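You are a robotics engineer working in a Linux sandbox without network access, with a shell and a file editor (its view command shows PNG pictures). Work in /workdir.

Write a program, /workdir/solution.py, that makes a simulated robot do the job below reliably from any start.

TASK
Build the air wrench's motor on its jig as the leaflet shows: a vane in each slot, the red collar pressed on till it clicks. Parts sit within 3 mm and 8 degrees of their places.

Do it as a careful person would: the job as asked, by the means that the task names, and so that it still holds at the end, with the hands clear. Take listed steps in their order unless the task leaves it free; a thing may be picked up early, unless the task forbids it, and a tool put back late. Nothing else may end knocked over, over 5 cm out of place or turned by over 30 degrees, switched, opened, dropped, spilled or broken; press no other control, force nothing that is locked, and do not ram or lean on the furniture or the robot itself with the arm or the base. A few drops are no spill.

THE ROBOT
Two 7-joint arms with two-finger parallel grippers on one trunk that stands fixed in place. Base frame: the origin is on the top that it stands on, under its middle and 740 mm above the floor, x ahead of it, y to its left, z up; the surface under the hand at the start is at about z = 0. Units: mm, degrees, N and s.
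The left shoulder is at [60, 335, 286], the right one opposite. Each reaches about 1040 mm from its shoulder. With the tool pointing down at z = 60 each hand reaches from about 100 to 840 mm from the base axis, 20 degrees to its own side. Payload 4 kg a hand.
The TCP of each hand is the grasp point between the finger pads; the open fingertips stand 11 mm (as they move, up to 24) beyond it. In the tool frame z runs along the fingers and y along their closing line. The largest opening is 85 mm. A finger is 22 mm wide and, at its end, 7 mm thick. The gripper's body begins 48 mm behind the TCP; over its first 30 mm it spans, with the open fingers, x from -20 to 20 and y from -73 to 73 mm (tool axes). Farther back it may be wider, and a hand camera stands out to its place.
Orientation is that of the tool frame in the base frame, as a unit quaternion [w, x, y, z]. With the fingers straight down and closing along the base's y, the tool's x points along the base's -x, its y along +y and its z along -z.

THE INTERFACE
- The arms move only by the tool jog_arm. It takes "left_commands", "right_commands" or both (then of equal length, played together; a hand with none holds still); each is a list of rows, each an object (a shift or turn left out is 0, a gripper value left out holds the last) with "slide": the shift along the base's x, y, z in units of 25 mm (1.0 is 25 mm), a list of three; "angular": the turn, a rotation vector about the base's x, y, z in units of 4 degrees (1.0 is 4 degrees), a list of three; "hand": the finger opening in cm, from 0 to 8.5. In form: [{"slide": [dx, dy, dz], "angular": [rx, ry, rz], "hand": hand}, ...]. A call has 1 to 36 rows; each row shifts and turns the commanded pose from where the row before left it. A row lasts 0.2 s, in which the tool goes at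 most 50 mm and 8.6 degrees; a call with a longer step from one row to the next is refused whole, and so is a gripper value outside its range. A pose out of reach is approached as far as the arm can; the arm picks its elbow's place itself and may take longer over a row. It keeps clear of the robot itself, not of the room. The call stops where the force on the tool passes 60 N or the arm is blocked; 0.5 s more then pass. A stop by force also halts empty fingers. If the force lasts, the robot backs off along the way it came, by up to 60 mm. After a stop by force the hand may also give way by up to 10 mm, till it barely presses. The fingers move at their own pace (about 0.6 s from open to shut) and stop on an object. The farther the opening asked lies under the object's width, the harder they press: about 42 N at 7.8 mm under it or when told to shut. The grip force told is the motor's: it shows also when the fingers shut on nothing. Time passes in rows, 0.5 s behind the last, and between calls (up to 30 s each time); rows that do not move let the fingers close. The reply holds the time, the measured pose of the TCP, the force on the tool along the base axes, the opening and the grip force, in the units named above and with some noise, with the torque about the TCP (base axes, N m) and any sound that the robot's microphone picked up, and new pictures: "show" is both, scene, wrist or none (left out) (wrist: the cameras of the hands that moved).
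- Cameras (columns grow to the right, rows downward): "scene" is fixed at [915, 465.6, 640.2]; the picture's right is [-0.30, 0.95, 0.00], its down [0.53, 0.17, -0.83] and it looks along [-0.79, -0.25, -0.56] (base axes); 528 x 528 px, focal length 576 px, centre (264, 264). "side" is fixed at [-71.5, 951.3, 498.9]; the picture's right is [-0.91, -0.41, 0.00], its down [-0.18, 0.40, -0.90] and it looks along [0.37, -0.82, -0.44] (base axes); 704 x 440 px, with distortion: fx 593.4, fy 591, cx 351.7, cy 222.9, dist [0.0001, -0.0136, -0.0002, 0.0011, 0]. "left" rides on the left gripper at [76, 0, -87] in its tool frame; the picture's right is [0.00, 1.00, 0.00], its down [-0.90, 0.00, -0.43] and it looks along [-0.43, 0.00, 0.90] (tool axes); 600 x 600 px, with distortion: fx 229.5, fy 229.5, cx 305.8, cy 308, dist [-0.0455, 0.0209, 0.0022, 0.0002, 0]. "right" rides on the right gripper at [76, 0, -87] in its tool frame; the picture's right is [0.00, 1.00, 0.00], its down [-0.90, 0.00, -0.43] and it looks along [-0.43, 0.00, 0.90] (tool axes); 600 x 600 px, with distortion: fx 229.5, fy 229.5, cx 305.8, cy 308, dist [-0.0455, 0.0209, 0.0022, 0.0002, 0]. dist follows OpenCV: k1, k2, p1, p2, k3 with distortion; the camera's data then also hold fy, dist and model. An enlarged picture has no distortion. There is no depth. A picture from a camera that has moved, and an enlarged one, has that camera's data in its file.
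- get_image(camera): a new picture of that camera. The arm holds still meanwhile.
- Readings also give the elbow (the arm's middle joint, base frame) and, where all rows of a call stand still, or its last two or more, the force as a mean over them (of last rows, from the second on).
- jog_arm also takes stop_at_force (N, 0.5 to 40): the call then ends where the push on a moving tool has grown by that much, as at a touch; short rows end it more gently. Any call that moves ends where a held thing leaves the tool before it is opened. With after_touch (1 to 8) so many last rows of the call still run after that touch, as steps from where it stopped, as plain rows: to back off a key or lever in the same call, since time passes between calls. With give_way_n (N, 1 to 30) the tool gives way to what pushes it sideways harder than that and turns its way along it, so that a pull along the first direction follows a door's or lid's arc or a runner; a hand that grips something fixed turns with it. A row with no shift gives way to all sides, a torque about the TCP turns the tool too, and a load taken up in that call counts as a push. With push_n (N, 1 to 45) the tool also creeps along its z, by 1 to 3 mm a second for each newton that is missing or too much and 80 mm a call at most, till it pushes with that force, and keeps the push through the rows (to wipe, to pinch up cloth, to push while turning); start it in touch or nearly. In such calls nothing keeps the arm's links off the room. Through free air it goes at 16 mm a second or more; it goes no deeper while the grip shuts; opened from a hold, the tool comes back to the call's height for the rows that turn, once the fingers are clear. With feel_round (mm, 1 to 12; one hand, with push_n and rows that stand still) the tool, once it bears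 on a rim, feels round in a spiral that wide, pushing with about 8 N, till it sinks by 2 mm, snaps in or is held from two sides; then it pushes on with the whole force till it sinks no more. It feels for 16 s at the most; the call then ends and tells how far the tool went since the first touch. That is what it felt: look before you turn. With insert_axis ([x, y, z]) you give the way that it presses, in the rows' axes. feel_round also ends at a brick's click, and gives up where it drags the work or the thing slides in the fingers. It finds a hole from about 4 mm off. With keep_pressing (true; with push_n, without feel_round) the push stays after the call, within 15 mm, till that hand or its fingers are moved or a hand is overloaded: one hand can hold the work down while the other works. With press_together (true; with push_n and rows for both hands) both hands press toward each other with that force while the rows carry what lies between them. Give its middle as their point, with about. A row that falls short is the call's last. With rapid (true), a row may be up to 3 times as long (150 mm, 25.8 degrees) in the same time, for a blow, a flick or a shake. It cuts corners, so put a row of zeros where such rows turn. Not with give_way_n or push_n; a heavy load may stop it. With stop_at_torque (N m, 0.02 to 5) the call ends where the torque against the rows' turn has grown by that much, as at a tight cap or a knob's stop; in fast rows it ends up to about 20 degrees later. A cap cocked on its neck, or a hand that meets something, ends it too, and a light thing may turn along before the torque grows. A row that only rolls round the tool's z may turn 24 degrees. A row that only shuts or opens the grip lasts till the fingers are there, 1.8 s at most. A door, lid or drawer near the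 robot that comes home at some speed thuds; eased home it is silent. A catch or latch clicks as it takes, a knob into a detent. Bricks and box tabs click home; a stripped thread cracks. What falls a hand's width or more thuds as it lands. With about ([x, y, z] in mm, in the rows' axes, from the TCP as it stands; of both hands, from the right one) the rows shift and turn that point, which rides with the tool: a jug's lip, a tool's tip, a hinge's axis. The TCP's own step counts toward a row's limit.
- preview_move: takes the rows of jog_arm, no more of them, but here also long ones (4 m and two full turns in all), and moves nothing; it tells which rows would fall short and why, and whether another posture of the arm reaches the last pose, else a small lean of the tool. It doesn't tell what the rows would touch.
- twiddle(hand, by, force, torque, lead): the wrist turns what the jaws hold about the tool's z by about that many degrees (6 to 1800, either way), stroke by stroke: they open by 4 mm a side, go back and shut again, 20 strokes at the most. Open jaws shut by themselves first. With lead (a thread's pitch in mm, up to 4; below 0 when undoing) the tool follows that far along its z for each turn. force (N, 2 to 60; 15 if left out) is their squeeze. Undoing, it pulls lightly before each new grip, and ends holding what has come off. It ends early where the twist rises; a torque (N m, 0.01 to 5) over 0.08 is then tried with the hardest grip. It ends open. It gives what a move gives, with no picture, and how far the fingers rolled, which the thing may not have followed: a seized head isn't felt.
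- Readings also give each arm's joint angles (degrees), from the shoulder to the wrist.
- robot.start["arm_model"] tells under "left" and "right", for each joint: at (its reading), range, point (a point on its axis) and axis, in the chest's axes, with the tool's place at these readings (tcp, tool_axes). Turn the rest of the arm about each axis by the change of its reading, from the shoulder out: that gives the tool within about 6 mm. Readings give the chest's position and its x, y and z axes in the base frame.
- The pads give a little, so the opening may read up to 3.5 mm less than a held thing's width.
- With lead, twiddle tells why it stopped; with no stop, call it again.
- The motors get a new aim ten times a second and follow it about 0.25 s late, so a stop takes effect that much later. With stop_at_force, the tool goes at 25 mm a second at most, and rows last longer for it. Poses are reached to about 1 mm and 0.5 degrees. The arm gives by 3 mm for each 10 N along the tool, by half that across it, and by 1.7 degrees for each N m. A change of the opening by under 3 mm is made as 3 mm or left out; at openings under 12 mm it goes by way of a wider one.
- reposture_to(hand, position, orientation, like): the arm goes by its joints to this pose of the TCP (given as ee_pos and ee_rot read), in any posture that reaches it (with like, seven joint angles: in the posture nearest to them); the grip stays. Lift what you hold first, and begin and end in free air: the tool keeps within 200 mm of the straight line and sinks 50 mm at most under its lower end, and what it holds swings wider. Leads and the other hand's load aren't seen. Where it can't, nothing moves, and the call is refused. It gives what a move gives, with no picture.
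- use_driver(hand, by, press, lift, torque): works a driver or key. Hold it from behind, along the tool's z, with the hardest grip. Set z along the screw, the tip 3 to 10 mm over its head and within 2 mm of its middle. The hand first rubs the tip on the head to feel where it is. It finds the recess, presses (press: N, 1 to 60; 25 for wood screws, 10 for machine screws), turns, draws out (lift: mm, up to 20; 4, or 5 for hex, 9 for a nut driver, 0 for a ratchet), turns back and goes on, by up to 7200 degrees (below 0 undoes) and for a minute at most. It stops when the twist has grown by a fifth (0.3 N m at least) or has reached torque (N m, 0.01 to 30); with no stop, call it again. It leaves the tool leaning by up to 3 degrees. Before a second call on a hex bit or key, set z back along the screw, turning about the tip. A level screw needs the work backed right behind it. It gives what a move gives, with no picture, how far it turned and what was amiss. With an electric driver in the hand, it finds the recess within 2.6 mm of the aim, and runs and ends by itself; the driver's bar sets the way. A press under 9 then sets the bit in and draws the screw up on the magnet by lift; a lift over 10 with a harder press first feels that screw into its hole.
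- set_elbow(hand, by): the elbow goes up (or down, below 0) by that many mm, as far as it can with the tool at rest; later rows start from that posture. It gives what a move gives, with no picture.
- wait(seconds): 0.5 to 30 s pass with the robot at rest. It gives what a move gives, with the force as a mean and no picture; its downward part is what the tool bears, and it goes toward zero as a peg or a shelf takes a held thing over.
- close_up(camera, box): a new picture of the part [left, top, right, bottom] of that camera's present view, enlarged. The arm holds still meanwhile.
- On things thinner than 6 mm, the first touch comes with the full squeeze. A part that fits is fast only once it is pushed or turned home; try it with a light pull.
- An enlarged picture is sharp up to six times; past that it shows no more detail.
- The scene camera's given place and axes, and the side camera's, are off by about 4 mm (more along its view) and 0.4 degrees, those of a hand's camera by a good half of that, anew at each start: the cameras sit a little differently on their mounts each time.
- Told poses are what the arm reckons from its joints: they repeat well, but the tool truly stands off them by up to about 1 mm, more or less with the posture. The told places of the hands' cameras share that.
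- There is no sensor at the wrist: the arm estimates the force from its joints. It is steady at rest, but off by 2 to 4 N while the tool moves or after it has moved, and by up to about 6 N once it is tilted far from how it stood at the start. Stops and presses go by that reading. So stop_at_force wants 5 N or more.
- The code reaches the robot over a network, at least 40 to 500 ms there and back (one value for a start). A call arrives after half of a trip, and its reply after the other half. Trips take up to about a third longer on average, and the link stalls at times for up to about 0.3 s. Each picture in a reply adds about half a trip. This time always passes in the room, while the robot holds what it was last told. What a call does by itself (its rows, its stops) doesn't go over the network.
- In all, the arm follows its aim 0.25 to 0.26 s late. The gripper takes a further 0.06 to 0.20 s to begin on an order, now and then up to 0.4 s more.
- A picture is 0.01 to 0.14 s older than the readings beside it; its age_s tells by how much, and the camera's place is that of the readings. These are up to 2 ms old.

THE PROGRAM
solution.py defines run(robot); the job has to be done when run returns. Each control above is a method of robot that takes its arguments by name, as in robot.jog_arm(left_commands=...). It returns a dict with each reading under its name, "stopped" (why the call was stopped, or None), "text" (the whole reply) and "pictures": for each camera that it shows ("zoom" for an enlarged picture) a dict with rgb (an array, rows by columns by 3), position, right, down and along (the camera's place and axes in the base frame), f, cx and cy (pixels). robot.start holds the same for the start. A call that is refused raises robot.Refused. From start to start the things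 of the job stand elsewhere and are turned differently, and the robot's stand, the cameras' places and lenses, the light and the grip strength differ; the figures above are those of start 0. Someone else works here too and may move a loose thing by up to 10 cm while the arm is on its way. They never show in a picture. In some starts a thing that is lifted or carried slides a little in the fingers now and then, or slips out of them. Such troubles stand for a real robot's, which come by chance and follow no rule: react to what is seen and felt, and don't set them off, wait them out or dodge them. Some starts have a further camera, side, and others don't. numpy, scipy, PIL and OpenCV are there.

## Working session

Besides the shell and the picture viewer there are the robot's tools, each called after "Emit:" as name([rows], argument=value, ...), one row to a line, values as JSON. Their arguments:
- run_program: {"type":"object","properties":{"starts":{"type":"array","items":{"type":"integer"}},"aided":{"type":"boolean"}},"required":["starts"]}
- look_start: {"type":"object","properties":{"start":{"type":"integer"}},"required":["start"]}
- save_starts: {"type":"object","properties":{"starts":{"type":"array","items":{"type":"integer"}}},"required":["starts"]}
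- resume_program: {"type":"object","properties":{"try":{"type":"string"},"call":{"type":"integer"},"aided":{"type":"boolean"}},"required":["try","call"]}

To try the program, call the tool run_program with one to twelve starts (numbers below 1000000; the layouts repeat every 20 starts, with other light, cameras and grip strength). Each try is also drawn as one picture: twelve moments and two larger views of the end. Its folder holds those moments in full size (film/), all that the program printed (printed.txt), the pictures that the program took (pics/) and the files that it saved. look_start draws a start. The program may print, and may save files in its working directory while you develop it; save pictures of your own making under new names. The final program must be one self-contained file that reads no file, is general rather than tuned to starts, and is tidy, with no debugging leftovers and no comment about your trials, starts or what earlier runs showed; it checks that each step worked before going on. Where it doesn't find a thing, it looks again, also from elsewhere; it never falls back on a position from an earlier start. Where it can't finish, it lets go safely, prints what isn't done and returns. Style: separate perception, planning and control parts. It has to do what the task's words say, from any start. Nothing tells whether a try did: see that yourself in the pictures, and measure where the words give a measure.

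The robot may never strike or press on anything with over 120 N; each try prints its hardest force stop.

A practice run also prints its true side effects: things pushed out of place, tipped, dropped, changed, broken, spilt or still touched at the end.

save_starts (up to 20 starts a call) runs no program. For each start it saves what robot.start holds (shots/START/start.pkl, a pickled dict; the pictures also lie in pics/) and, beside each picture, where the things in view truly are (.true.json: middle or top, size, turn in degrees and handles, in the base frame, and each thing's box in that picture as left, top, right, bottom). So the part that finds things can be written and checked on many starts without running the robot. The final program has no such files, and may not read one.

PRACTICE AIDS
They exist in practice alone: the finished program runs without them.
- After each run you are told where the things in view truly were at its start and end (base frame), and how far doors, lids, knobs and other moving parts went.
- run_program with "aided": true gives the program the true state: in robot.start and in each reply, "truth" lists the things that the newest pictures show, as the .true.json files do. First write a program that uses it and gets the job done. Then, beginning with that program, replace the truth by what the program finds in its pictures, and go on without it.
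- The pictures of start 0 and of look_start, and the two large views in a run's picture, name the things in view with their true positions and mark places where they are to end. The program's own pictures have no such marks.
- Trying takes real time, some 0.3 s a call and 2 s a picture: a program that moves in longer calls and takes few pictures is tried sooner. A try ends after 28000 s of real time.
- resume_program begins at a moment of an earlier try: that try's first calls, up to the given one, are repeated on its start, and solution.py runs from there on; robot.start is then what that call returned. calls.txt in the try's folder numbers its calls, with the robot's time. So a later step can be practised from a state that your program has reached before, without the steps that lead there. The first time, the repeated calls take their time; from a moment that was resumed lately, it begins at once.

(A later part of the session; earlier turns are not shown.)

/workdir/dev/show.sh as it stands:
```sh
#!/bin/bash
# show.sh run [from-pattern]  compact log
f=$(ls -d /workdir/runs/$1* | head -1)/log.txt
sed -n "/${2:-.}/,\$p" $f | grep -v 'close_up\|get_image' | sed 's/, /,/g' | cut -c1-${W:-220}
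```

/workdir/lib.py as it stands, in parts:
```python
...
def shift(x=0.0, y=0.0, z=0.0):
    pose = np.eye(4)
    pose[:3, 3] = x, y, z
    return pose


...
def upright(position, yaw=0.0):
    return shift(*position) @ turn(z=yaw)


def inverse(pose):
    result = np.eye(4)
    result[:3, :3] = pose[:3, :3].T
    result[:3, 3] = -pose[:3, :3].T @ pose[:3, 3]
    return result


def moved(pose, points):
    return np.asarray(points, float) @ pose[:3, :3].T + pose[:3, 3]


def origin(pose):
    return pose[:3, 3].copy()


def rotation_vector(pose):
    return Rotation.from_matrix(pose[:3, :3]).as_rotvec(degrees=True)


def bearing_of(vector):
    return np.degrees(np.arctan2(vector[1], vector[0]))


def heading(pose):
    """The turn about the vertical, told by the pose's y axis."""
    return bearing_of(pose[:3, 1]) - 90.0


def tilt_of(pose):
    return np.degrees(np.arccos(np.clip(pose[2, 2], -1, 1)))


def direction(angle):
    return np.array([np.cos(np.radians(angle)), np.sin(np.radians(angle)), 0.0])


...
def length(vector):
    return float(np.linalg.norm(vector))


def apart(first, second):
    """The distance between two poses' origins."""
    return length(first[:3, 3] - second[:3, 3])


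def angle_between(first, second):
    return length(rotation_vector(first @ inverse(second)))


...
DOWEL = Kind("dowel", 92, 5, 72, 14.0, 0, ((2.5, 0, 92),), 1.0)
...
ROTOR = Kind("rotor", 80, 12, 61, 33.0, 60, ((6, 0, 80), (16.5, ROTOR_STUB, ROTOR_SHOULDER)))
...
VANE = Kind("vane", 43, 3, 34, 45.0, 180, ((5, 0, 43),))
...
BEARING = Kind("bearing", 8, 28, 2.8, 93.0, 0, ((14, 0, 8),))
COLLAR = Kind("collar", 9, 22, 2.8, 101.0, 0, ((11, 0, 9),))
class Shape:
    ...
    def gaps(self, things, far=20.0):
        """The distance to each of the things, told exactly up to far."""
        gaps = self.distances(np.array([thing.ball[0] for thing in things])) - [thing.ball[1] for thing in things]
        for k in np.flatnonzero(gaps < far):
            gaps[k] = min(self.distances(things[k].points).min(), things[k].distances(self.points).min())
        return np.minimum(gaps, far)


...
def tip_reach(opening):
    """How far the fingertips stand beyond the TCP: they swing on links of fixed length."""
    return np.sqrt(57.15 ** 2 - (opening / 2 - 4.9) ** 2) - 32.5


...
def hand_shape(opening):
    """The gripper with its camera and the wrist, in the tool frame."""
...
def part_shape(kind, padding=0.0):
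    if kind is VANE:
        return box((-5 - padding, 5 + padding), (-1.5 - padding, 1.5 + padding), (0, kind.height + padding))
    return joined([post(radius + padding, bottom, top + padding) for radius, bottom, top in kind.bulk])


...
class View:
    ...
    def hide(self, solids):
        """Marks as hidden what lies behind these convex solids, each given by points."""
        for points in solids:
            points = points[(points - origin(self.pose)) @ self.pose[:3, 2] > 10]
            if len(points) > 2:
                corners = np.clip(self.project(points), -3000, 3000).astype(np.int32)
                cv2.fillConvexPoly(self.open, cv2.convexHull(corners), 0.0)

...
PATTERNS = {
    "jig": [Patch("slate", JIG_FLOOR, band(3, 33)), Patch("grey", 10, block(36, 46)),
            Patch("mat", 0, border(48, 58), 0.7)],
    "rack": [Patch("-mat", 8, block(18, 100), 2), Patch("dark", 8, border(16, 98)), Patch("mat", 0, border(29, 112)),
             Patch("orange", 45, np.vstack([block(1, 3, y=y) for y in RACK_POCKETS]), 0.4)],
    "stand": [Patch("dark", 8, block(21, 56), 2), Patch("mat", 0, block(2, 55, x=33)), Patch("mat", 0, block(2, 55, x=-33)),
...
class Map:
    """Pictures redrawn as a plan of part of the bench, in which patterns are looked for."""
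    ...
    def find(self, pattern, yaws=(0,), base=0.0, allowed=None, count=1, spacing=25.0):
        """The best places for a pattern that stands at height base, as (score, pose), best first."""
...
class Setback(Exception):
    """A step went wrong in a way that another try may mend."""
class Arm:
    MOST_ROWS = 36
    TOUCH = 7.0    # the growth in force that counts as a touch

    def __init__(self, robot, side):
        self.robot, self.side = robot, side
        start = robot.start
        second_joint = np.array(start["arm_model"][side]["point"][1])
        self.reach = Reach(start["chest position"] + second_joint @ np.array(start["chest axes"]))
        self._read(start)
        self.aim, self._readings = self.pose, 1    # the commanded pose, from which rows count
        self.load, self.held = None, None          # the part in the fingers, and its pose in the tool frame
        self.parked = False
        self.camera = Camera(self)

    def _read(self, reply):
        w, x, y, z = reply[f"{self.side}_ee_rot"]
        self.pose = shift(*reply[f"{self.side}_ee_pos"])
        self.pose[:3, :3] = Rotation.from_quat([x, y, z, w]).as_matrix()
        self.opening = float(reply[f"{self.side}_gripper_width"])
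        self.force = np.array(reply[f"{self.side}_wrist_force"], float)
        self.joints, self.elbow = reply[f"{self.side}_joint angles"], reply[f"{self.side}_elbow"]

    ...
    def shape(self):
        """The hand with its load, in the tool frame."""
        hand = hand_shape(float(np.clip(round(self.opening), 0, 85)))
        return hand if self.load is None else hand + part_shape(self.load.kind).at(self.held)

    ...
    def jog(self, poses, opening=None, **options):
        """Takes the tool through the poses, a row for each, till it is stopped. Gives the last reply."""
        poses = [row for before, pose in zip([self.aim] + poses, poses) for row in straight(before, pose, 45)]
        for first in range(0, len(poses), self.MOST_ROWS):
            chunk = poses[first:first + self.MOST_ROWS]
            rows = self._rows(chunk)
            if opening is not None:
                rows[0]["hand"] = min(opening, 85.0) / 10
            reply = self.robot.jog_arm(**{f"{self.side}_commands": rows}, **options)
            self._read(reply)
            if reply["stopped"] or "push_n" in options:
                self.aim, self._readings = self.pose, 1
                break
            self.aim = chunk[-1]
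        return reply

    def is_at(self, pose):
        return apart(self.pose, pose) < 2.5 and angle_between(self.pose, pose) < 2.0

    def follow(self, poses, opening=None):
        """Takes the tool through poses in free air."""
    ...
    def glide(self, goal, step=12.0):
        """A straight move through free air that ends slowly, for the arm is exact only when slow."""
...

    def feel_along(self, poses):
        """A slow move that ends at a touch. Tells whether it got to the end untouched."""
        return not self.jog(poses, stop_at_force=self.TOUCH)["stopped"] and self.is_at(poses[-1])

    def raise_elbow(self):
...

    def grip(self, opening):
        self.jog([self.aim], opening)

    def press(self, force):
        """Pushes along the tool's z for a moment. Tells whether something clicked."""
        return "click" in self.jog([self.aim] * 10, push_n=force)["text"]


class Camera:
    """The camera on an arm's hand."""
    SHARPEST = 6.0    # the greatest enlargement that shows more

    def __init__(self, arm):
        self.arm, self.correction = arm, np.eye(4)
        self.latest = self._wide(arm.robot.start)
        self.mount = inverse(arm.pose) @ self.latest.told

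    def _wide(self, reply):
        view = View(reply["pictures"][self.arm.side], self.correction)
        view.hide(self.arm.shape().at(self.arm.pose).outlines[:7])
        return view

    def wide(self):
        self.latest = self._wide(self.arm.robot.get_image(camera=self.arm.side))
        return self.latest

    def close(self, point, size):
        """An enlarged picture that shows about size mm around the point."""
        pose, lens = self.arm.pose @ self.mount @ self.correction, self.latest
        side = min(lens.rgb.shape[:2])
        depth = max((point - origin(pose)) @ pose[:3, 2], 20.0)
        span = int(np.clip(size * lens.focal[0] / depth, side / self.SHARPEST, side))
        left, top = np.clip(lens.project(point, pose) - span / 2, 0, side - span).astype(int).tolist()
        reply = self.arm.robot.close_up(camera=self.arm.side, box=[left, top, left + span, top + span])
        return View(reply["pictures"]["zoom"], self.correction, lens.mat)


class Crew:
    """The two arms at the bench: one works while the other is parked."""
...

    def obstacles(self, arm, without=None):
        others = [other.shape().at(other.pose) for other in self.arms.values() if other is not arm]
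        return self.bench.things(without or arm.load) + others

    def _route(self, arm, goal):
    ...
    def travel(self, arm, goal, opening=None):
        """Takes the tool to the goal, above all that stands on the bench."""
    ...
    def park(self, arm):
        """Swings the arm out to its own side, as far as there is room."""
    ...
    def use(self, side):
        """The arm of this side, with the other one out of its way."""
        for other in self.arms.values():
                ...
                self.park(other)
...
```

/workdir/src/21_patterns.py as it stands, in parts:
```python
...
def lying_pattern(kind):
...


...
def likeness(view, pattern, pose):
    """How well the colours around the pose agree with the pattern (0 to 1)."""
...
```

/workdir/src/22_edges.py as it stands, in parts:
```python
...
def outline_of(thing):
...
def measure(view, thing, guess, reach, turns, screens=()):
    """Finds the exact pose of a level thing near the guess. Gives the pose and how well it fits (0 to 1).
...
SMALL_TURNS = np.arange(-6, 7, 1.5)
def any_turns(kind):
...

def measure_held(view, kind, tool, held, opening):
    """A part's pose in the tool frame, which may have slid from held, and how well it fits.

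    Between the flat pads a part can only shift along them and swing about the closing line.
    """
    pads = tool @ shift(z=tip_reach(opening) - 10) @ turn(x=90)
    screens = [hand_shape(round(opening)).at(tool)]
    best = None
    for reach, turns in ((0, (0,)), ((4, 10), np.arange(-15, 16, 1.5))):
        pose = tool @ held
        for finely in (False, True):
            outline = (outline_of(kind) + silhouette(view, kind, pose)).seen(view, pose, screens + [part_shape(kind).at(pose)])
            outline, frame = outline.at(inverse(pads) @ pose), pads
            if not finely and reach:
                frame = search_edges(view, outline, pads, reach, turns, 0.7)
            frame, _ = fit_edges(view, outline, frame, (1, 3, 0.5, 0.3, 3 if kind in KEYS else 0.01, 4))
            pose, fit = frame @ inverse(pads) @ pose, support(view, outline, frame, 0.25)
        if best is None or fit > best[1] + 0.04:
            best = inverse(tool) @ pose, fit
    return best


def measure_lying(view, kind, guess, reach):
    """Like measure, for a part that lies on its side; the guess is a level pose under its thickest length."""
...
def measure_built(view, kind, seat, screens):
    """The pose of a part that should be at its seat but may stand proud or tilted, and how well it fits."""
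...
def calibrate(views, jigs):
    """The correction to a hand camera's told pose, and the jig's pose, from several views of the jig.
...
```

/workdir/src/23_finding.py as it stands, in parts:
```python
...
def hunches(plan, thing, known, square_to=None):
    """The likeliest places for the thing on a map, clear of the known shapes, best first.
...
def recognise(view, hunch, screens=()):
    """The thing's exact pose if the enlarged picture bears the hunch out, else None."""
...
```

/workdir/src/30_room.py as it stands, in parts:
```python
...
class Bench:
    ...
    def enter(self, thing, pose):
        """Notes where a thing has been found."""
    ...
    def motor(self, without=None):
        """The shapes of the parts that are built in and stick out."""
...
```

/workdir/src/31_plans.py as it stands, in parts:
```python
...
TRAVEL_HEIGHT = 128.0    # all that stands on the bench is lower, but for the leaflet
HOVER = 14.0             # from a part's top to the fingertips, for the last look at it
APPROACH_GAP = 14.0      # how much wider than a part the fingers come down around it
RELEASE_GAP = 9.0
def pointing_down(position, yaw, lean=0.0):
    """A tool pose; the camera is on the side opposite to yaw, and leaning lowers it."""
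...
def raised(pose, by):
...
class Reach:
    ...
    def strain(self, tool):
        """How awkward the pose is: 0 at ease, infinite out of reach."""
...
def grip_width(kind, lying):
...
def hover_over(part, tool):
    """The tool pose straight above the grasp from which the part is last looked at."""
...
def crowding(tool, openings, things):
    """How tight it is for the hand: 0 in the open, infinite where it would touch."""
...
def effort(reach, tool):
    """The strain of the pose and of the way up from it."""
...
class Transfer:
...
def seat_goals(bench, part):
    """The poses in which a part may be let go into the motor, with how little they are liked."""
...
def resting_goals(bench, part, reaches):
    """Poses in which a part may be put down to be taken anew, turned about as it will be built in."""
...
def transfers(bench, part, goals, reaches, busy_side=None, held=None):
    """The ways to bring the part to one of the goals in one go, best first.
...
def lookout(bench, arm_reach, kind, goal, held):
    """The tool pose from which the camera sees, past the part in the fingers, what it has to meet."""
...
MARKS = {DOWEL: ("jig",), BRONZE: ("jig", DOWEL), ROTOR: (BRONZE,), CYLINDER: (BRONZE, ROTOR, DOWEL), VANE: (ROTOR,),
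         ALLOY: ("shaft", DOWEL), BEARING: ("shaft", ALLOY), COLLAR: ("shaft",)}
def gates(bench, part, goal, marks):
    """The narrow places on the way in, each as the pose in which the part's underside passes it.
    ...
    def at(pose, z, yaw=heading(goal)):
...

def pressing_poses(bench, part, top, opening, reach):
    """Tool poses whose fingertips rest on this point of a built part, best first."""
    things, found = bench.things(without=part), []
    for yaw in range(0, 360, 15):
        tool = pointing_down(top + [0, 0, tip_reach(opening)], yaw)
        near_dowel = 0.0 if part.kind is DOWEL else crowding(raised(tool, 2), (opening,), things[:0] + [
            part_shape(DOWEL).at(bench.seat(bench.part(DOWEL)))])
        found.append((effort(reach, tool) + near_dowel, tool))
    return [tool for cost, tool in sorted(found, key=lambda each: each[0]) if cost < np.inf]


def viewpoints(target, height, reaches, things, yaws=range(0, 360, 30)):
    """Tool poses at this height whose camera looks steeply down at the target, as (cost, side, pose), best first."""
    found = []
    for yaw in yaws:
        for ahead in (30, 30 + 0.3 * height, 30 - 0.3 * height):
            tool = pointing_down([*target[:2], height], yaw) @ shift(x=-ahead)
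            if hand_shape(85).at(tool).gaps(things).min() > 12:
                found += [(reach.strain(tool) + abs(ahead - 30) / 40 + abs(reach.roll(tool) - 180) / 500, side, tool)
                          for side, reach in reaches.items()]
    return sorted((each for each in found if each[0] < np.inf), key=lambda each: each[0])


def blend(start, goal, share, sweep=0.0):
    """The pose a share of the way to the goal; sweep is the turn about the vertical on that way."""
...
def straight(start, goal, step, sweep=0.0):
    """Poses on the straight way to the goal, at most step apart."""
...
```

```bash
cd /workdir && python3 - <<'EOF'
def sub(f,a,b,n=1):
    s=open(f).read(); assert a in s,(f,a); open(f,'w').write(s.replace(a,b,n))
s=open('src/31_plans.py').read()
a=s.index('def pressing_poses('); b=s.index('def viewpoints(')
s=s[:a]+'''def pressing_pose(bench, kind, top, opening, reach, present):
    """The tool pose whose fingertips rest on this point of a part in the motor, turned little from the present one."""
    def cost(tool):
        dowel = part_shape(DOWEL).at(bench.seat(bench.part(DOWEL)))
        tight = 0.0 if kind is DOWEL else crowding(tool, (opening,), [dowel])
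        return effort(reach, tool) + tight + abs(reach.roll(tool) - reach.roll(present)) / 100

    return min((pointing_down(top + [0, 0, tip_reach(opening)], heading(present) + spin) for spin in range(0, 360, 15)), key=cost)


'''+s[b:]
open('src/31_plans.py','w').write(s)

sub('src/22_edges.py','def measure_held(view, kind, tool, held, opening):','def measure_held(view, kind, tool, held, opening, screens=()):')
sub('src/22_edges.py','    screens = [hand_shape(round(opening)).at(tool)]\n','    screens = [hand_shape(round(opening)).at(tool), *screens]\n')

s=open('src/40_arm.py').read()
a=s.index('    def press(self, force):'); b=s.index('class Camera:')
s=s[:a]+'''    def press(self, force, lowest):
        """From a touch, pushes straight down with up to this force, till a click or till the TCP is at lowest.

        Under load the arm gives upward and outward from its shoulder; the aim makes up for both.
        """
        start, rest, outward = origin(self.pose), self.force, direction(self.reach.azimuth(self.pose))
        for _ in range(16):
            load = self.force - rest
            if self.clicked or load[2] > force - 2 or self.pose[2, 3] < lowest:
                break
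            more = min(force - load[2], 8.0)
            stray = (origin(self.pose) - start - self.SIDE_GIVE * load) * [1, 1, 0]
            step = -more * (self.OUTWARD_GIVE * outward + [0, 0, self.AXIAL_GIVE]) - 0.5 * stray
            if self.jog(straight(self.aim, shift(*step) @ self.aim, 1.2))["stopped"]:
                break
        reached = self.pose[2, 3]
        self.jog(straight(self.aim, upright(start + [0, 0, 1]) @ shift(*-origin(self.aim)) @ self.aim, 2.5))
        return reached


'''+s[b:]
s=s.replace('''    TOUCH = 7.0    # the growth in force that counts as a touch
''','''    TOUCH = 7.0    # the growth in force that counts as a touch
    AXIAL_GIVE, SIDE_GIVE, OUTWARD_GIVE = 0.3, 0.15, 0.1    # mm for each N
''')
s=s.replace('''        self.parked = False
        self.camera''','''        self.parked = self.clicked = False
        self.camera''')
s=s.replace('''            self._read(reply)
            if reply["stopped"] or "push_n" in options:
''','''            self._read(reply)
            self.clicked |= "click" in reply["text"]
            if reply["stopped"]:
''')
s=s.replace('''    def feel_along(self, poses):
        """A slow move that ends at a touch. Tells whether it got to the end untouched."""
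        return not self.jog(poses, stop_at_force=self.TOUCH)["stopped"] and self.is_at(poses[-1])
''','''    def settle(self, goal):
        """Like glide, for a pose just above a narrow place: a miss to the side is made good."""
        self.glide(goal)
        for _ in range(2):
            miss = (origin(self.pose) - origin(goal)) * [1, 1, 0]
            if length(miss) > 0.6:
                self.jog(straight(self.aim, raised(self.aim, 1.5), 1) + [raised(shift(*-0.6 * miss) @ self.aim, by) for by in (1.5, 0.7, 0)])
                self.aim = blend(self.aim, goal, 0.999)

    def feel_along(self, poses, force=TOUCH):
        """A slow move that ends at a touch. Tells whether it got to the end untouched."""
        return not self.jog(poses, stop_at_force=force)["stopped"] and self.is_at(poses[-1])

    def rise(self, height):
        """Goes straight up, slowly at first, till the hand and its load are above this height."""
        by = height - self.shape().at(self.aim).points[:, 2].min()
        if by > 0:
            first = raised(self.aim, min(by, 12))
            self.follow(straight(self.aim, first, 4) + (straight(first, raised(self.aim, by), 12) if by > 12 else []))
''')
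open('src/40_arm.py','w').write(s)
EOF
cat > src/41_scout.py <<'EOF'


# ======================================================================================
# Control: looking
# ======================================================================================

class Unfinished(Exception):
    """The job can't be taken any further."""


class Scout:
    """Takes the hands' cameras to where they see what the job needs to know."""

    def __init__(self, crew):
        self.crew, self.bench = crew, crew.bench

    def survey(self):
        """Finds the jig and the leaflet, calibrates both cameras on the jig, and finds all the parts."""
        self._get_bearings()
        for side, sense in (("left", 1), ("right", -1)):
            self._calibrate(self.crew.use(side))
            for y in (110, 330):
                self._scan_from(origin(self.bench.jig @ shift(y=sense * y)), 290, (90, 270))
        self.search(origin(self.bench.jig))

    def search(self, around):
        """Looks for all that is missing, first near the given place and then all over the bench."""
        grid = [origin(self.bench.jig @ shift(x, y)) for x in (-130, 110) for y in range(-400, 401, 160)]
        for place in [around] + sorted(grid, key=lambda place: length((place - around)[:2])):
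            self._scan_from(place, 210, range(0, 360, 30))
        if self._missing():
            raise Unfinished("can't find the " + ", ".join(getattr(thing, "name", thing) for thing in self._missing()))

    def _missing(self):
        things = [name for name in ("rack", "stand") if name not in self.bench.fixtures]
        return things + [part.kind for part in self.bench.parts
                         if part.pose is None and (part.kind not in (DOWEL, VANE) or part.pocket is not None)]

    def _look(self, arm):
        """A wide picture, without the tall things that hide the bench."""
        view = arm.camera.wide()
        view.hide([outline for shape in self.crew.obstacles(arm) for outline in shape.outlines
                   if outline[:, 2].max() > TRAVEL_HEIGHT])
        return view

    def _recognise(self, arm, hunch):
        middle, radius = hunch.shape.ball
        return recognise(arm.camera.close(middle, 2 * radius + 35), hunch, [arm.shape().at(arm.pose)])

    def _get_bearings(self):
        """Finds the jig and the leaflet. Till then the hands stay high and only draw back."""
        arms, fixtures = list(self.crew.arms.values()), self.bench.fixtures
        views, starts = [arm.camera.latest for arm in arms], [arm.pose for arm in arms]
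        for x, aside in ((310, 0), (250, 120), (250, -120)):
            for arm, start in zip(arms, starts):
                arm.follow(straight(arm.aim, pointing_down([x, start[1, 3] + aside, 320], heading(start)), 35))
                views.append(self._look(arm))
            middle = np.mean([origin(start) for start in starts], axis=0)
            for hunch in hunches(Map(views, (x, middle[1]), (330, 500), 3.0), "jig", self.bench.robot):
                if "jig" not in fixtures:
                    pose = self._recognise(min(arms, key=lambda arm: apart(arm.pose, hunch.pose)), hunch)
                    fixtures.update({} if pose is None else {"jig": pose})
            if "jig" in fixtures:
                plan = Map(views, origin(self.bench.jig @ shift(x=100)), (420, 560), 4.0, unseen=0.5)
                score, pose = plan.find(PATTERNS["leaflet"], heading(self.bench.jig) + np.arange(-20, 21, 2))[0]
                note("leaflet", score, origin(pose @ shift(x=96.5)), heading(pose))
                if score > 0.1:
                    fixtures["leaflet"] = pose
                    return
        raise Unfinished("can't find the jig and the leaflet")

    def _calibrate(self, arm):
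        views, jigs = [], []
        centre = origin(self.bench.jig)
        azimuth = bearing_of(centre - arm.reach.shoulder)
        for roll in (60, 140, 220, 300)[::1 if arm.roll < 180 else -1]:
            tool = pointing_down([*centre[:2], 150], azimuth + roll) @ shift(x=-25)
            if not self._go(arm, tool):
                continue
            if not views:
                arm.camera.wide()
            view = arm.camera.close(centre + [0, 0, 20], 150)
            jig, fit = measure(view, "jig", self.bench.jig, 10, SMALL_TURNS)
            note("cal", origin(jig), heading(jig), fit)
            if fit > GOOD_FIT:
                views.append(view)
                jigs.append(jig)
        if len(views) < 2:
            raise Unfinished(f"can't calibrate the {arm.side} camera")
        arm.camera.correction, self.bench.fixtures["jig"] = calibrate(views, jigs)
        note("CAL", arm.side, origin(arm.camera.correction), rotation_vector(arm.camera.correction), origin(self.bench.jig))

    def _go(self, arm, tool):
        """Travels to a pose that can be done without. Tells whether it got there."""
        try:
            if arm.reach.strain(tool) < np.inf:
                self.crew.travel(arm, tool)
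                return True
        except Setback as setback:
            print(setback)
        return False

    def _scan_from(self, place, height, yaws):
        """If anything is missing, looks for it from above this place."""
        if not self._missing():
            return
        found = viewpoints(place, height, self.crew.reaches, self.bench.things(), heading(self.bench.jig) + np.array(yaws))
        for _, side, tool in sorted(found, key=lambda each: each[0] + 3 * (each[1] != self.crew.busy))[:3]:
            if self._go(self.crew.use(side), tool):
                self._scan(self.crew.arms[side])
                return

    def _scan(self, arm):
        view = self._look(arm)
        plan = Map([view], origin(view.pose), np.full(2, 0.8 * view.pose[2, 3]))
        found = [hunch for thing in set(self._missing())
                 for hunch in hunches(plan, thing, self.bench.things(), heading(self.bench.jig))]
        note("hunches", [(getattr(h.thing, "name", h.thing)[:5] + "_" * h.lying, round(h.score, 2), *origin(h.pose)[:2].round().tolist()) for h in sorted(found, key=lambda hunch: -hunch.score) if h.score > 0.02])
        for hunch in sorted(found, key=lambda hunch: -hunch.score):
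            if hunch.score > 0.06 and hunch.thing in self._missing() and hunch.shape.gaps(self.bench.things()).min() > -6:
                pose = self._recognise(arm, hunch)
                if pose is not None:
                    self.bench.enter(hunch.thing, pose)

    def confirm(self, arm, part):
        """From just above a loose part, measures where exactly it is."""
        kind, screens = part.kind, [arm.shape().at(arm.pose)]
        if part.lying:
            middle, radius = part_shape(kind).at(part.pose).ball
            pose, fit = measure_lying(arm.camera.close(middle, 2 * radius + 20), kind, part.pose @ inverse(kind.lying), 5)
            colours = likeness(arm.camera.closest, lying_pattern(kind), pose @ inverse(kind.lying))
        else:
            view = arm.camera.close(origin(part.pose @ shift(z=kind.height)), 2 * max(kind.bulk)[0] + 30)
            pose, fit = measure(view, kind, part.pose, 6, SMALL_TURNS if kind.period else (0,), screens)
            colours = likeness(view, PATTERNS[kind][:1], pose)
        note("confirm", origin(pose), heading(pose), "was", origin(part.pose), heading(part.pose), "fit", fit, "colours", colours)
        if fit < GOOD_FIT or colours < 0.02:
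            self.last_seen, part.pose = origin(part.pose), None
            raise Setback("it isn't where it was")
        part.pose = pose

    def check_hold(self, arm):
        """Measures how the part sits in the fingers now, and gives its pose."""
        kind = arm.load.kind
        middle, radius = part_shape(kind).at(arm.pose @ arm.held).ball
        view = arm.camera.close(middle, min(2 * radius + 25, 100))
        held, fit = measure_held(view, kind, arm.pose, arm.held, arm.opening, self.bench.motor())
        note("hold", origin(held), "moved", origin(held) - origin(arm.held), rotation_vector(held @ inverse(arm.held)), "fit", fit, "at", origin(arm.pose @ held), tilt_of(arm.pose @ held))
        if fit < GOOD_FIT:
            raise Setback("can't see how it sits in the fingers")
        arm.held = held
        return arm.pose @ held

    def sight(self, arm):
        """Measures what the part in the fingers has to meet."""
        marks = {}
        for mark in MARKS[arm.load.kind]:
            part = None if mark == "jig" else self.bench.part(ROTOR if mark == "shaft" else mark)
            expected = self.bench.jig if part is None else self.bench.seat(part)
            edges = moved(expected, outline_of(mark).points)
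            view = arm.camera.close(edges.mean(axis=0), np.ptp(edges, axis=0).max() + 28)
            turns = any_turns(ROTOR) if mark is ROTOR else SMALL_TURNS
            marks[mark], fit = measure(view, mark, expected, 6 if mark is DOWEL else 3, turns,
                                       [arm.shape().at(arm.pose), *self.bench.motor(without=part)])
            note("mark", getattr(mark, "name", mark), origin(inverse(expected) @ marks[mark]), heading(inverse(expected) @ marks[mark]), "fit", fit)
            if fit < GOOD_FIT:
                raise Setback(f"can't see the {getattr(mark, 'name', mark)}")
        return marks

    def check_seat(self, arm, part, seat):
        """From above the motor, gives the pose of a part that was let go into it."""
        edges = moved(seat, outline_of(part.kind).points)
        view = arm.camera.close(edges.mean(axis=0), np.ptp(edges, axis=0).max() + 28)
        screens = [arm.shape().at(arm.pose), *self.bench.motor(without=part)] + [part_shape(ROTOR).at(seat)] * (part.kind is ROTOR)
        pose, fit = measure_built(view, part.kind, seat, screens)
        note("seat", origin(inverse(seat) @ pose), rotation_vector(inverse(seat) @ pose), "fit", fit)
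        return pose if fit > GOOD_FIT else None
EOF
cat > src/42_job.py <<'EOF'


# ======================================================================================
# Control: the job
# ======================================================================================

class Job:
    TRIES = 9
    NUDGES = ((0, 0), (0, 0), (0.7, 0), (-0.7, 0), (0, 0.7), (0, -0.7))    # in the tool's x and y, after each miss
    PAST_GATE = 4.5
    # The parts that have to be pressed home: the opening of the fingers that do it, and the most force.
    PRESSES = {DOWEL: (0, 50), BEARING: (15, 50), COLLAR: (15, 52)}

    def __init__(self, robot):
        self.crew = Crew(robot)
        self.bench, self.scout = self.crew.bench, Scout(self.crew)
        self.shunned, self.misses = [], {}    # what went wrong with the present part

    def do(self):
        self.scout.survey()
        for part in self.bench.parts:
            self.build_in(part)

    def build_in(self, part):
        self.shunned, self.misses = [], {}
        for _ in range(self.TRIES):
            note("==", part.kind.name, part.angle, checkpoint(self))
            try:
                arm = self.crew.holder() or self.take(part)
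                goal = self.goal_for(arm, seat_goals(self.bench, part))
                if goal is None:
                    self.put_down(arm)
                    continue
                self.insert(arm, goal)
                return
            except Setback as setback:
                print(f"{part.kind.name}: {setback}")
                note("SETBACK", setback)
                self.take_stock(part)
        raise Unfinished(f"the {part.kind.name} won't go in")

    def take_stock(self, part):
        """After a setback: notes if the part has left the fingers."""
        arm = self.crew.holder()
        if arm is not None and not arm.grips():
            self.scout.last_seen, part.pose, arm.load = origin(arm.pose), None, None

    def take(self, part):
        """Picks the part up, if possible so that it can go straight into the motor. Gives the arm that has it."""
        if part.pose is None:
            self.scout.search(self.scout.last_seen)
        plan = self.plan_for(part)
        arm, width = self.crew.use(plan.side), grip_width(part.kind, part.lying)
        planned = part.pose
        self.shunned.append(plan)
        self.crew.travel(arm, hover_over(part, planned @ plan.grasp), width + APPROACH_GAP)
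        self.shunned.pop()
        self.scout.confirm(arm, part)
        tool = part.pose @ plan.grasp
        arm.glide(raised(hover_over(part, tool), 6 - HOVER))
        arm.feel_along(straight(arm.aim, raised(tool, 3), 4) + straight(raised(tool, 3), tool, 1))
        if arm.pose[2, 3] > tool[2, 3] + 1.5:
            self.shunned.append(plan)
            raise Setback("the fingers met something on their way down")
        arm.grip(0)
        if abs(arm.opening - width + 1) > 2.5:
            arm.grip(width + APPROACH_GAP)
            raise Setback("the fingers didn't close on it")
        arm.load, arm.held, arm.load_width = part, inverse(plan.grasp), width
        arm.held[[0, 2], 3] = (inverse(arm.pose) @ part.pose)[[0, 2], 3]
        arm.rise(part_shape(part.kind).at(part.pose).points[:, 2].min() + 20)
        return arm

    def plan_for(self, part):
        def allowed(plan):
            return not any(plan.side == other.side and angle_between(plan.grasp, other.grasp) < 25 for other in self.shunned)

        crew = self.crew
        for goals in ([] if part.lying else [seat_goals]) + [lambda *given: resting_goals(*given, crew.reaches)]:
            plan = next(filter(allowed, transfers(self.bench, part, goals(self.bench, part), crew.reaches, crew.busy)), None)
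            if plan is not None:
                note("plan", plan.side, round(plan.cost, 1), "lean", round(180 - tilt_of(plan.grasp)), "goal", origin(plan.goal))
                return plan
        raise Unfinished(f"there is no way to take the {part.kind.name}")

    def goal_for(self, arm, goals):
        """The best of the goals for the part as it sits in the fingers, or None."""
        arm.load.pose = arm.pose @ arm.held
        plans = transfers(self.bench, arm.load, goals, {arm.side: arm.reach}, arm.side, (arm.held, arm.load_width))
        return plans[0].goal if plans else None

    def put_down(self, arm):
        """Stands the part on the bench or in its pocket, to be taken anew."""
        part = arm.load
        self.scout.check_hold(arm)
        goal = self.goal_for(arm, resting_goals(self.bench, part, self.crew.reaches))
        if goal is None:
            raise Unfinished(f"there is no place to put the {part.kind.name} down")
        self.crew.travel(arm, raised(goal, 25) @ inverse(arm.held))
        self.scout.check_hold(arm)
        tool = goal @ inverse(arm.held)
        arm.settle(raised(tool, 18))
        arm.feel_along(straight(arm.aim, raised(tool, 3), 2) + straight(raised(tool, 3), raised(tool, -1), 1))
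        if arm.pose[2, 3] > tool[2, 3] + 3:
            raise Setback("it met something as it was put down")
        self.let_go(arm, goal)
        self.shunned = []

    def let_go(self, arm, pose):
        arm.load.pose, arm.load = pose, None
        arm.grip(arm.load_width + RELEASE_GAP)
        arm.rise(TRAVEL_HEIGHT)

    def insert(self, arm, goal):
        """Takes the part in the fingers to its seat in the motor."""
        part, kind = arm.load, arm.load.kind
        self.crew.travel(arm, lookout(self.bench, arm.reach, kind, goal, arm.held))
        self.scout.check_hold(arm)
        goal = self.goal_for(arm, seat_goals(self.bench, part))
        if goal is None:
            raise Setback("it has slid too far in the fingers")
        way = gates(self.bench, part, goal, self.scout.sight(arm))
        arm.clicked = False
        arm.glide(raised(way[0], (arm.aim @ arm.held)[2, 3] - way[0][2, 3]) @ inverse(arm.held), 20)
        for number, gate in enumerate(way):
            self.pass_gate(arm, number, gate, goal[2, 3])
        last = raised(way[-1], goal[2, 3] - way[-1][2, 3])
        self.lower(arm, last, 14 if kind in self.PRESSES else Arm.TOUCH)
        left_at = arm.pose @ arm.held
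        note("lowered", origin(left_at), origin(last))
        if left_at[2, 3] > goal[2, 3] + 2 and kind not in self.PRESSES:
            self.draw_out(arm)
            raise Setback("it sticks on its way down")
        seat = raised(last, kind.seat - last[2, 3])
        self.let_go(arm, seat)
        if kind in self.PRESSES:
            self.press_home(arm, part, left_at)
        else:
            self.scout.check_seat(arm, part, seat)
        part.built = True

    def lower(self, arm, pose, force=Arm.TOUCH):
        """Takes the part in the fingers down to this pose, unless it touches."""
        tool = pose @ inverse(arm.held)
        if arm.aim[2, 3] > tool[2, 3] + 0.3:
            sideways = length((origin(tool) - origin(arm.aim))[:2])
            near = blend(tool, arm.aim, min(1.0, 3.0 / apart(tool, arm.aim)))
            return arm.feel_along(straight(arm.aim, near, 1.5 if sideways > 1.5 else 3) + straight(near, tool, 0.8), force)
        return True

    def pass_gate(self, arm, number, gate, lowest):
        """Takes the part through one narrow place, and makes sure that it is through."""
        misses = self.misses.get(number, 0)
        nudge = self.NUDGES[misses % len(self.NUDGES)]
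        gate = shift(*(nudge[0] * direction(heading(arm.aim) + 180) + nudge[1] * direction(heading(arm.aim) + 90))) @ gate
        if number == 0:
            arm.settle(raised(gate, 2.5) @ inverse(arm.held))
        else:
            self.lower(arm, raised(gate, 2))
        depth = min(self.PAST_GATE, gate[2, 3] - lowest)
        self.lower(arm, raised(gate, -depth))
        if depth > 3:
            pose = self.scout.check_hold(arm)
            if pose[2, 3] + max(arm.load.kind.bulk)[0] * 0.8 * np.sin(np.radians(tilt_of(pose))) > gate[2, 3] - 2:
                self.misses[number] = misses + 1
                self.draw_out(arm, gate)
                raise Setback("it didn't go in")

    def draw_out(self, arm, gate=None):
        """Sets the part upright and lifts it off the motor."""
        pose = arm.aim @ arm.held
        level = upright(origin(pose) + [0, 0, 3], heading(pose))
        arm.follow(straight(arm.aim, level @ inverse(arm.held), 1))
        arm.rise(TRAVEL_HEIGHT - 6)

    def press_home(self, arm, part, left_at):
        """Presses a part down to its seat with the fingertips."""
        kind = part.kind
        opening, force = self.PRESSES[kind]
        top = origin(left_at @ shift(z=kind.height))
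        tool = pressing_pose(self.bench, kind, top, opening, arm.reach, arm.aim)
        self.crew.travel(arm, raised(tool, ROTOR.top + 8 - top[2]), opening)
        arm.settle(raised(tool, max(4, ROTOR.top + 3 - top[2] if opening else 0)))
        home = tool[2, 3] - top[2] + kind.top
        arm.feel_along(straight(arm.aim, raised(tool, home - 3 - tool[2, 3]), 1.2))
        note("touch", arm.pose[2, 3] - home)
        reached = arm.press(force, home - 3) - home
        note("pressed", reached, arm.clicked)
        arm.rise(TRAVEL_HEIGHT)
        self.scout.check_seat(arm, part, part.pose)

    def clear(self):
        """Takes the hands away, after putting down what they still hold."""
        if self.crew.holder() is not None:
            self.put_down(self.crew.holder())
        for arm in self.crew.arms.values():
            if not arm.parked:
                self.crew.park(arm)


def run(robot):
    job = Job(robot)
    for step in (job.do, job.clear):
        try:
            step()
        except (Unfinished, Setback, robot.Refused) as reason:
            print(f"Stopped: {reason}.")
    left = [part.kind.name for part in job.bench.parts if not part.built]
    print("Not built in: " + ", ".join(left) + "." if left else "The motor is built.")
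EOF
python3 - <<'EOF'
def sub(f,a,b,n=1):
    s=open(f).read(); assert a in s,(f,a); open(f,'w').write(s.replace(a,b,n))
sub('/workdir/src/40_arm.py','''    def grip(self, opening):
        self.jog([self.aim], opening)
''','''    def grip(self, opening):
        self.jog([self.aim], opening)

    def grips(self):
        """Whether the fingers are still as far apart as their load is wide."""
        self.jog([self.aim] * 3)
        return abs(self.opening - self.load_width + 1) < 2.5
''')
sub('/workdir/src/40_arm.py','''        self.parked = self.clicked = False
''','''        self.load_width = 0.0
        self.parked = self.clicked = False
''')
sub('/workdir/src/40_arm.py','''    def obstacles(self, arm, without=None):
        others = [other.shape().at(other.pose) for other in self.arms.values() if other is not arm]
        return self.bench.things(without or arm.load) + others
''','''    def holder(self):
        return next((arm for arm in self.arms.values() if arm.load is not None), None)

    def obstacles(self, arm):
        others = [other.shape().at(other.pose) for other in self.arms.values() if other is not arm]
        return self.bench.things(without=arm.load) + others
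''')
sub('/workdir/src/41_scout.py','''            pose, fit = measure_lying(arm.camera.close(middle, 2 * radius + 20), kind, part.pose @ inverse(kind.lying), 5)
            colours = likeness(arm.camera.closest, lying_pattern(kind), pose @ inverse(kind.lying))
''','''            view = arm.camera.close(middle, 2 * radius + 20)
            pose, fit = measure_lying(view, kind, part.pose @ inverse(kind.lying), 5)
            colours = likeness(view, lying_pattern(kind), pose @ inverse(kind.lying))
''')
sub('/workdir/src/41_scout.py','''        self.crew, self.bench = crew, crew.bench
''','''        self.crew, self.bench = crew, crew.bench
        self.last_seen = None    # where the part that went missing last was
''')
EOF
cat > build.py <<'EOF'
"""build.py            -> clean solution.py ; build.py spy [x] -> with logging and dev hooks"""
import glob,sys,re
text=''.join(open(f).read() for f in sorted(glob.glob('/workdir/src/*.py')))
open('/workdir/lib.py','w').write(text+'\n\ndef note(*a): print(*a) if VERBOSE[0] else 0\nVERBOSE=[0]\ndef checkpoint(j): return 0\n')
if len(sys.argv)==1: text=re.sub(r'(?m)^ +note\(.*\n','',text)
for extra in sys.argv[1:]: text+='\n\n'+open(f'/workdir/dev/{extra}.py').read()
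compile(text,'solution.py','exec'); open('/workdir/solution.py','w').write(text)
EOF
cat > dev/spy.py <<'EOF'
import json as _json, pickle as _pickle, glob as _glob, time as _time
np.set_printoptions(precision=2, suppress=True, linewidth=200)
_LOG = open("log.txt", "a")
def say(*a):
    print(*[round(float(x), 2) if isinstance(x, (float, np.floating)) else x for x in a], file=_LOG, flush=True)
note = say
_SPY = [None]
def checkpoint(job):
    spy = _SPY[0]
    state = dict(fixtures=job.bench.fixtures, parts=[(p.pose, p.pocket, p.built) for p in job.bench.parts], busy=job.crew.busy, last_seen=job.scout.last_seen,
                 start={k: v for k, v in spy.start.items() if k != "truth"}, arms={})
    for side, arm in job.crew.arms.items():
        d = {k: v for k, v in arm.__dict__.items() if k not in ("robot", "camera", "reach", "load")}
        state["arms"][side] = (d, None if arm.load is None else job.bench.parts.index(arm.load), arm.camera.correction, arm.camera.latest.mat)
    if spy.saved_start: state["start"] = spy.saved_start
    else:
        import os; _pickle.dump(state["start"], open("start.pkl", "wb")); state["start"] = spy.saved_start = os.path.abspath("start.pkl")
    _pickle.dump(state, open(f"state_{spy.n:04d}.pkl", "wb"))
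    near = [(t['name'][:8], *t['centre'], t['yaw'], t['tilt']) for t in getattr(spy, "last_truth", []) if np.hypot(*(np.array(t['centre']) - origin(job.bench.jig))[:2]) < 40]
    return f"@{spy.n} cpu {_time.process_time():.0f} {near}"
def revive(robot, folder, call):
    state = _pickle.load(open(_glob.glob(f"/workdir/runs/{folder}*")[0] + f"/state_{call:04d}.pkl", "rb"))
    robot.start = _pickle.load(open(state["start"], "rb")); robot.n = call; robot.saved_start = state["start"]
    job = Job(robot); job.bench.fixtures = state["fixtures"]; job.crew.busy = state["busy"]; job.scout.last_seen = state["last_seen"]
    for p, s in zip(job.bench.parts, state["parts"]): p.pose, p.pocket, p.built = s
    for side, (d, load, correction, mat) in state["arms"].items():
        arm = job.crew.arms[side]; arm.__dict__.update(d); arm.load = None if load is None else job.bench.parts[load]
        arm.camera.correction = correction; arm.camera.latest.mat = mat
    return job
class Spy:
    def __init__(self, robot):
        self._r, self.start, self.n, self.saved_start = robot, robot.start, 0, None
        self.Refused = robot.Refused
        self.note(robot.start); _SPY[0] = self
    def note(self, reply):
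        if reply.get("truth"):
            self.last_truth = reply["truth"]["things"] if isinstance(reply["truth"], dict) else reply["truth"]
    def __getattr__(self, name):
        def call(**kw):
            try: reply = getattr(self._r, name)(**kw)
            except self.Refused as e: say("  REFUSED", name, e); raise
            self.n += 1
            self.note(reply)
            side = "left" if "left_commands" in kw else "right"
            if name == "jog_arm":
                rows = kw[f"{side}_commands"]
                extra = [l for l in reply["text"].split("\n") if not l.startswith(("stopped", "left_", "right_", "t:", "chest", "left joints", "right joints"))]
                say(f"  #{self.n} t{reply['t']} {side[0]} n{len(rows)}", {k: v for k, v in kw.items() if "commands" not in k} or "", rows[0].get("hand", ""),
                    reply[f"{side}_ee_pos"], "F", reply[f"{side}_wrist_force"], "w", reply[f"{side}_gripper_width"],
                    "q", np.round(reply[f"{side}_joint angles"]).astype(int).tolist(), (reply["stopped"] or "").replace("the force on the tool changed by as much as was asked; the commanded pose now lies on the row's line, as far along as the tool got","TOUCH"), extra or "")
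            elif name == "preview_move":
                say(f"  #{self.n} preview", reply["text"][:300]) if "fall short" in reply["text"] else 0
            elif "hand" in kw:
                h=kw["hand"]; say(f"  #{self.n} t{reply['t']} {name}", kw.get("by",""), reply[f"{h}_ee_pos"], "q", np.round(reply[f"{h}_joint angles"]).astype(int).tolist(), reply["stopped"] or "")
            else:
                say(f"  #{self.n} {name}", sorted(_glob.glob("pics/*.png"))[-1:])
            return reply
        return call
_plain_run = run
def run(robot):
    _plain_run(Spy(robot))
EOF
python3 build.py spy && python3 -c "import lib" && python3 -m pyflakes solution.py 2>/dev/null | head
```

```text
(no output)
```

Emit:
run_program(starts=[3], aided=true)

```text
start 3: the program ran to its end; ended at 35 s after 29 calls; force stops 0; side effects: none; picture: runs/017_start3/film.png
truly, at the start (base frame, mm): long dowel middle [315.0, 160.0, 54.0], turned -90.0 degrees; bronze end plate middle [369.0, 336.0, 8.0], turned 65.0 degrees; slotted rotor middle [323.0, -38.0, 40.0], turned 93.0 degrees; motor cylinder middle [216.0, 354.0, 24.0], turned 130.0 degrees; fibre vane middle [200.0, -110.0, 30.0], turned -90.0 degrees; fibre vane middle [200.0, -140.0, 30.0], turned -90.0 degrees; fibre vane middle [200.0, -170.0, 30.0], turned -90.0 degrees; fibre vane middle [200.0, -200.0, 30.0], turned -90.0 degrees; fibre vane middle [200.0, -230.0, 30.0], turned -90.0 degrees; alloy end plate middle [325.0, -339.0, 6.0], turned -102.0 degrees; rotor bearing middle [379.0, 89.0, 4.0], turned -138.0 degrees; snap collar middle [34.0, -212.0, 5.0], turned -56.0 degrees; leaflet middle [533.0, -1.0, 133.0], turned -92.0 degrees; tool oil tin middle [607.0, -550.0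, 55.0], turned -76.0 degrees
truly, at the end (base frame, mm): long dowel middle [315.0, 160.0, 54.0], turned -90.0 degrees; bronze end plate middle [369.0, 336.0, 8.0], turned 65.0 degrees; slotted rotor middle [323.0, -38.0, 40.0], turned 93.0 degrees; motor cylinder middle [216.0, 354.0, 24.0], turned 130.0 degrees; fibre vane middle [200.0, -110.0, 30.0], turned -90.0 degrees; fibre vane middle [200.0, -140.0, 30.0], turned -90.0 degrees; fibre vane middle [200.0, -170.0, 30.0], turned -90.0 degrees; fibre vane middle [200.0, -200.0, 30.0], turned -90.0 degrees; fibre vane middle [200.0, -230.0, 30.0], turned -90.0 degrees; fibre vane middle [200.0, -260.0, 30.0], turned -90.0 degrees; alloy end plate middle [325.0, -339.0, 6.0], turned -102.0 degrees; rotor bearing middle [379.0, 89.0, 4.0], turned -138.0 degrees; snap collar middle [34.0, -212.0, 5.0], turned -56.0 degrees
Stopped: can't calibrate the left camera.
Not built in: dowel, bronze end plate, rotor, cylinder, vane, vane, vane, vane, vane, vane, alloy end plate, bearing, collar.
```

```bash
cd /workdir && W=200 dev/show.sh 017; cat sheet.py; python3 sheet.py v/a.png 4 450 $(ls runs/017_start3/pics/*.png | grep -v 000_)
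```

```text
  #1 t1.8 l n5   [309.8,101.6,320.3] F [-1.5,0.8,0.1] w 85.2 q [15,6,-30,99,3,76,134]  
  #3 t3.6 r n5   [309.9,-280.9,320.0] F [2.8,-0.5,0.6] w 85.2 q [-70,31,-116,109,28,85,128]  
recognise jig False 0.76 [244.   10.2   0. ] [244.28  12.     0.  ] 0 fit 0.79 colours 0.89
leaflet 0.79 [532.73   5.44   0.  ] -1.76
  #7 t6.8 r n5   [389.3,-264.1,290.5] F [3.4,-0.4,2.1] w 85.2 q [-50,25,-84,102,25,77,107]  
  #8 t8.5 set_elbow 29.32 [389.2,-264.3,290.0] q [-40,13,-61,103,12,72,123] 
  #9 t12.0 reposture_to  [388.7,-264.1,290.0] q [8,6,-3,104,0,71,135] 
  #11 t16.3 r n18   [149.4,-682.0,219.7] F [2.1,-2.3,-0.7] w 85.2 q [-41,16,44,110,-13,59,95]  
  #13 t18.3 l n6   [269.3,11.5,149.2] F [-1.1,-0.5,0.2] w 85.2 q [34,25,-31,111,17,48,107]  
cal [244.79  11.81   0.  ] 0.47 0.44
  #17 t21.5 l n10   [248.9,36.6,149.8] F [-1.6,-1.4,1.1] w 85.2 q [49,19,-10,118,5,44,38]  
cal [243.14   9.26   0.  ] 0.53 0.41
  #21 t24.8 l n10   [221.5,21.3,149.1] F [-0.9,0.3,-0.5] w 85.2 q [67,18,6,118,-3,44,-39]  
cal [245.82   7.77   0.  ] 0.62 0.43
  #25 t28.0 l n10   [231.4,-9.8,150.1] F [-1.9,1.4,-0.3] w 85.2 q [83,22,26,113,-13,47,-109]  
cal [247.48  10.42   0.  ] 0.03 0.41
  #29 t34.8 l n27   [154.2,682.6,219.9] F [-0.5,-1.3,-1.4] w 85.2 q [-27,21,64,110,-21,63,-55]  
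import cv2,numpy as np,glob,sys
# sheet.py out cols size files...
out,cols,size=sys.argv[1],int(sys.argv[2]),int(sys.argv[3]); fs=sys.argv[4:]
def sq(f):
    im=cv2.imread(f); h,w=im.shape[:2]
    if w>h: im=im[:,(w-h)//2:(w-h)//2+h]
    im=cv2.resize(im,(size,size),interpolation=cv2.INTER_AREA); cv2.putText(im,f.split('/')[-1][:-4],(3,14),0,.45,(0,255,255),1); return im
ims=[sq(f) for f in fs]; ims+=[ims[0]*0]*(-len(ims)%cols)
cv2.imwrite(out,np.vstack([np.hstack(ims[i:i+cols]) for i in range(0,len(ims),cols)]))
```

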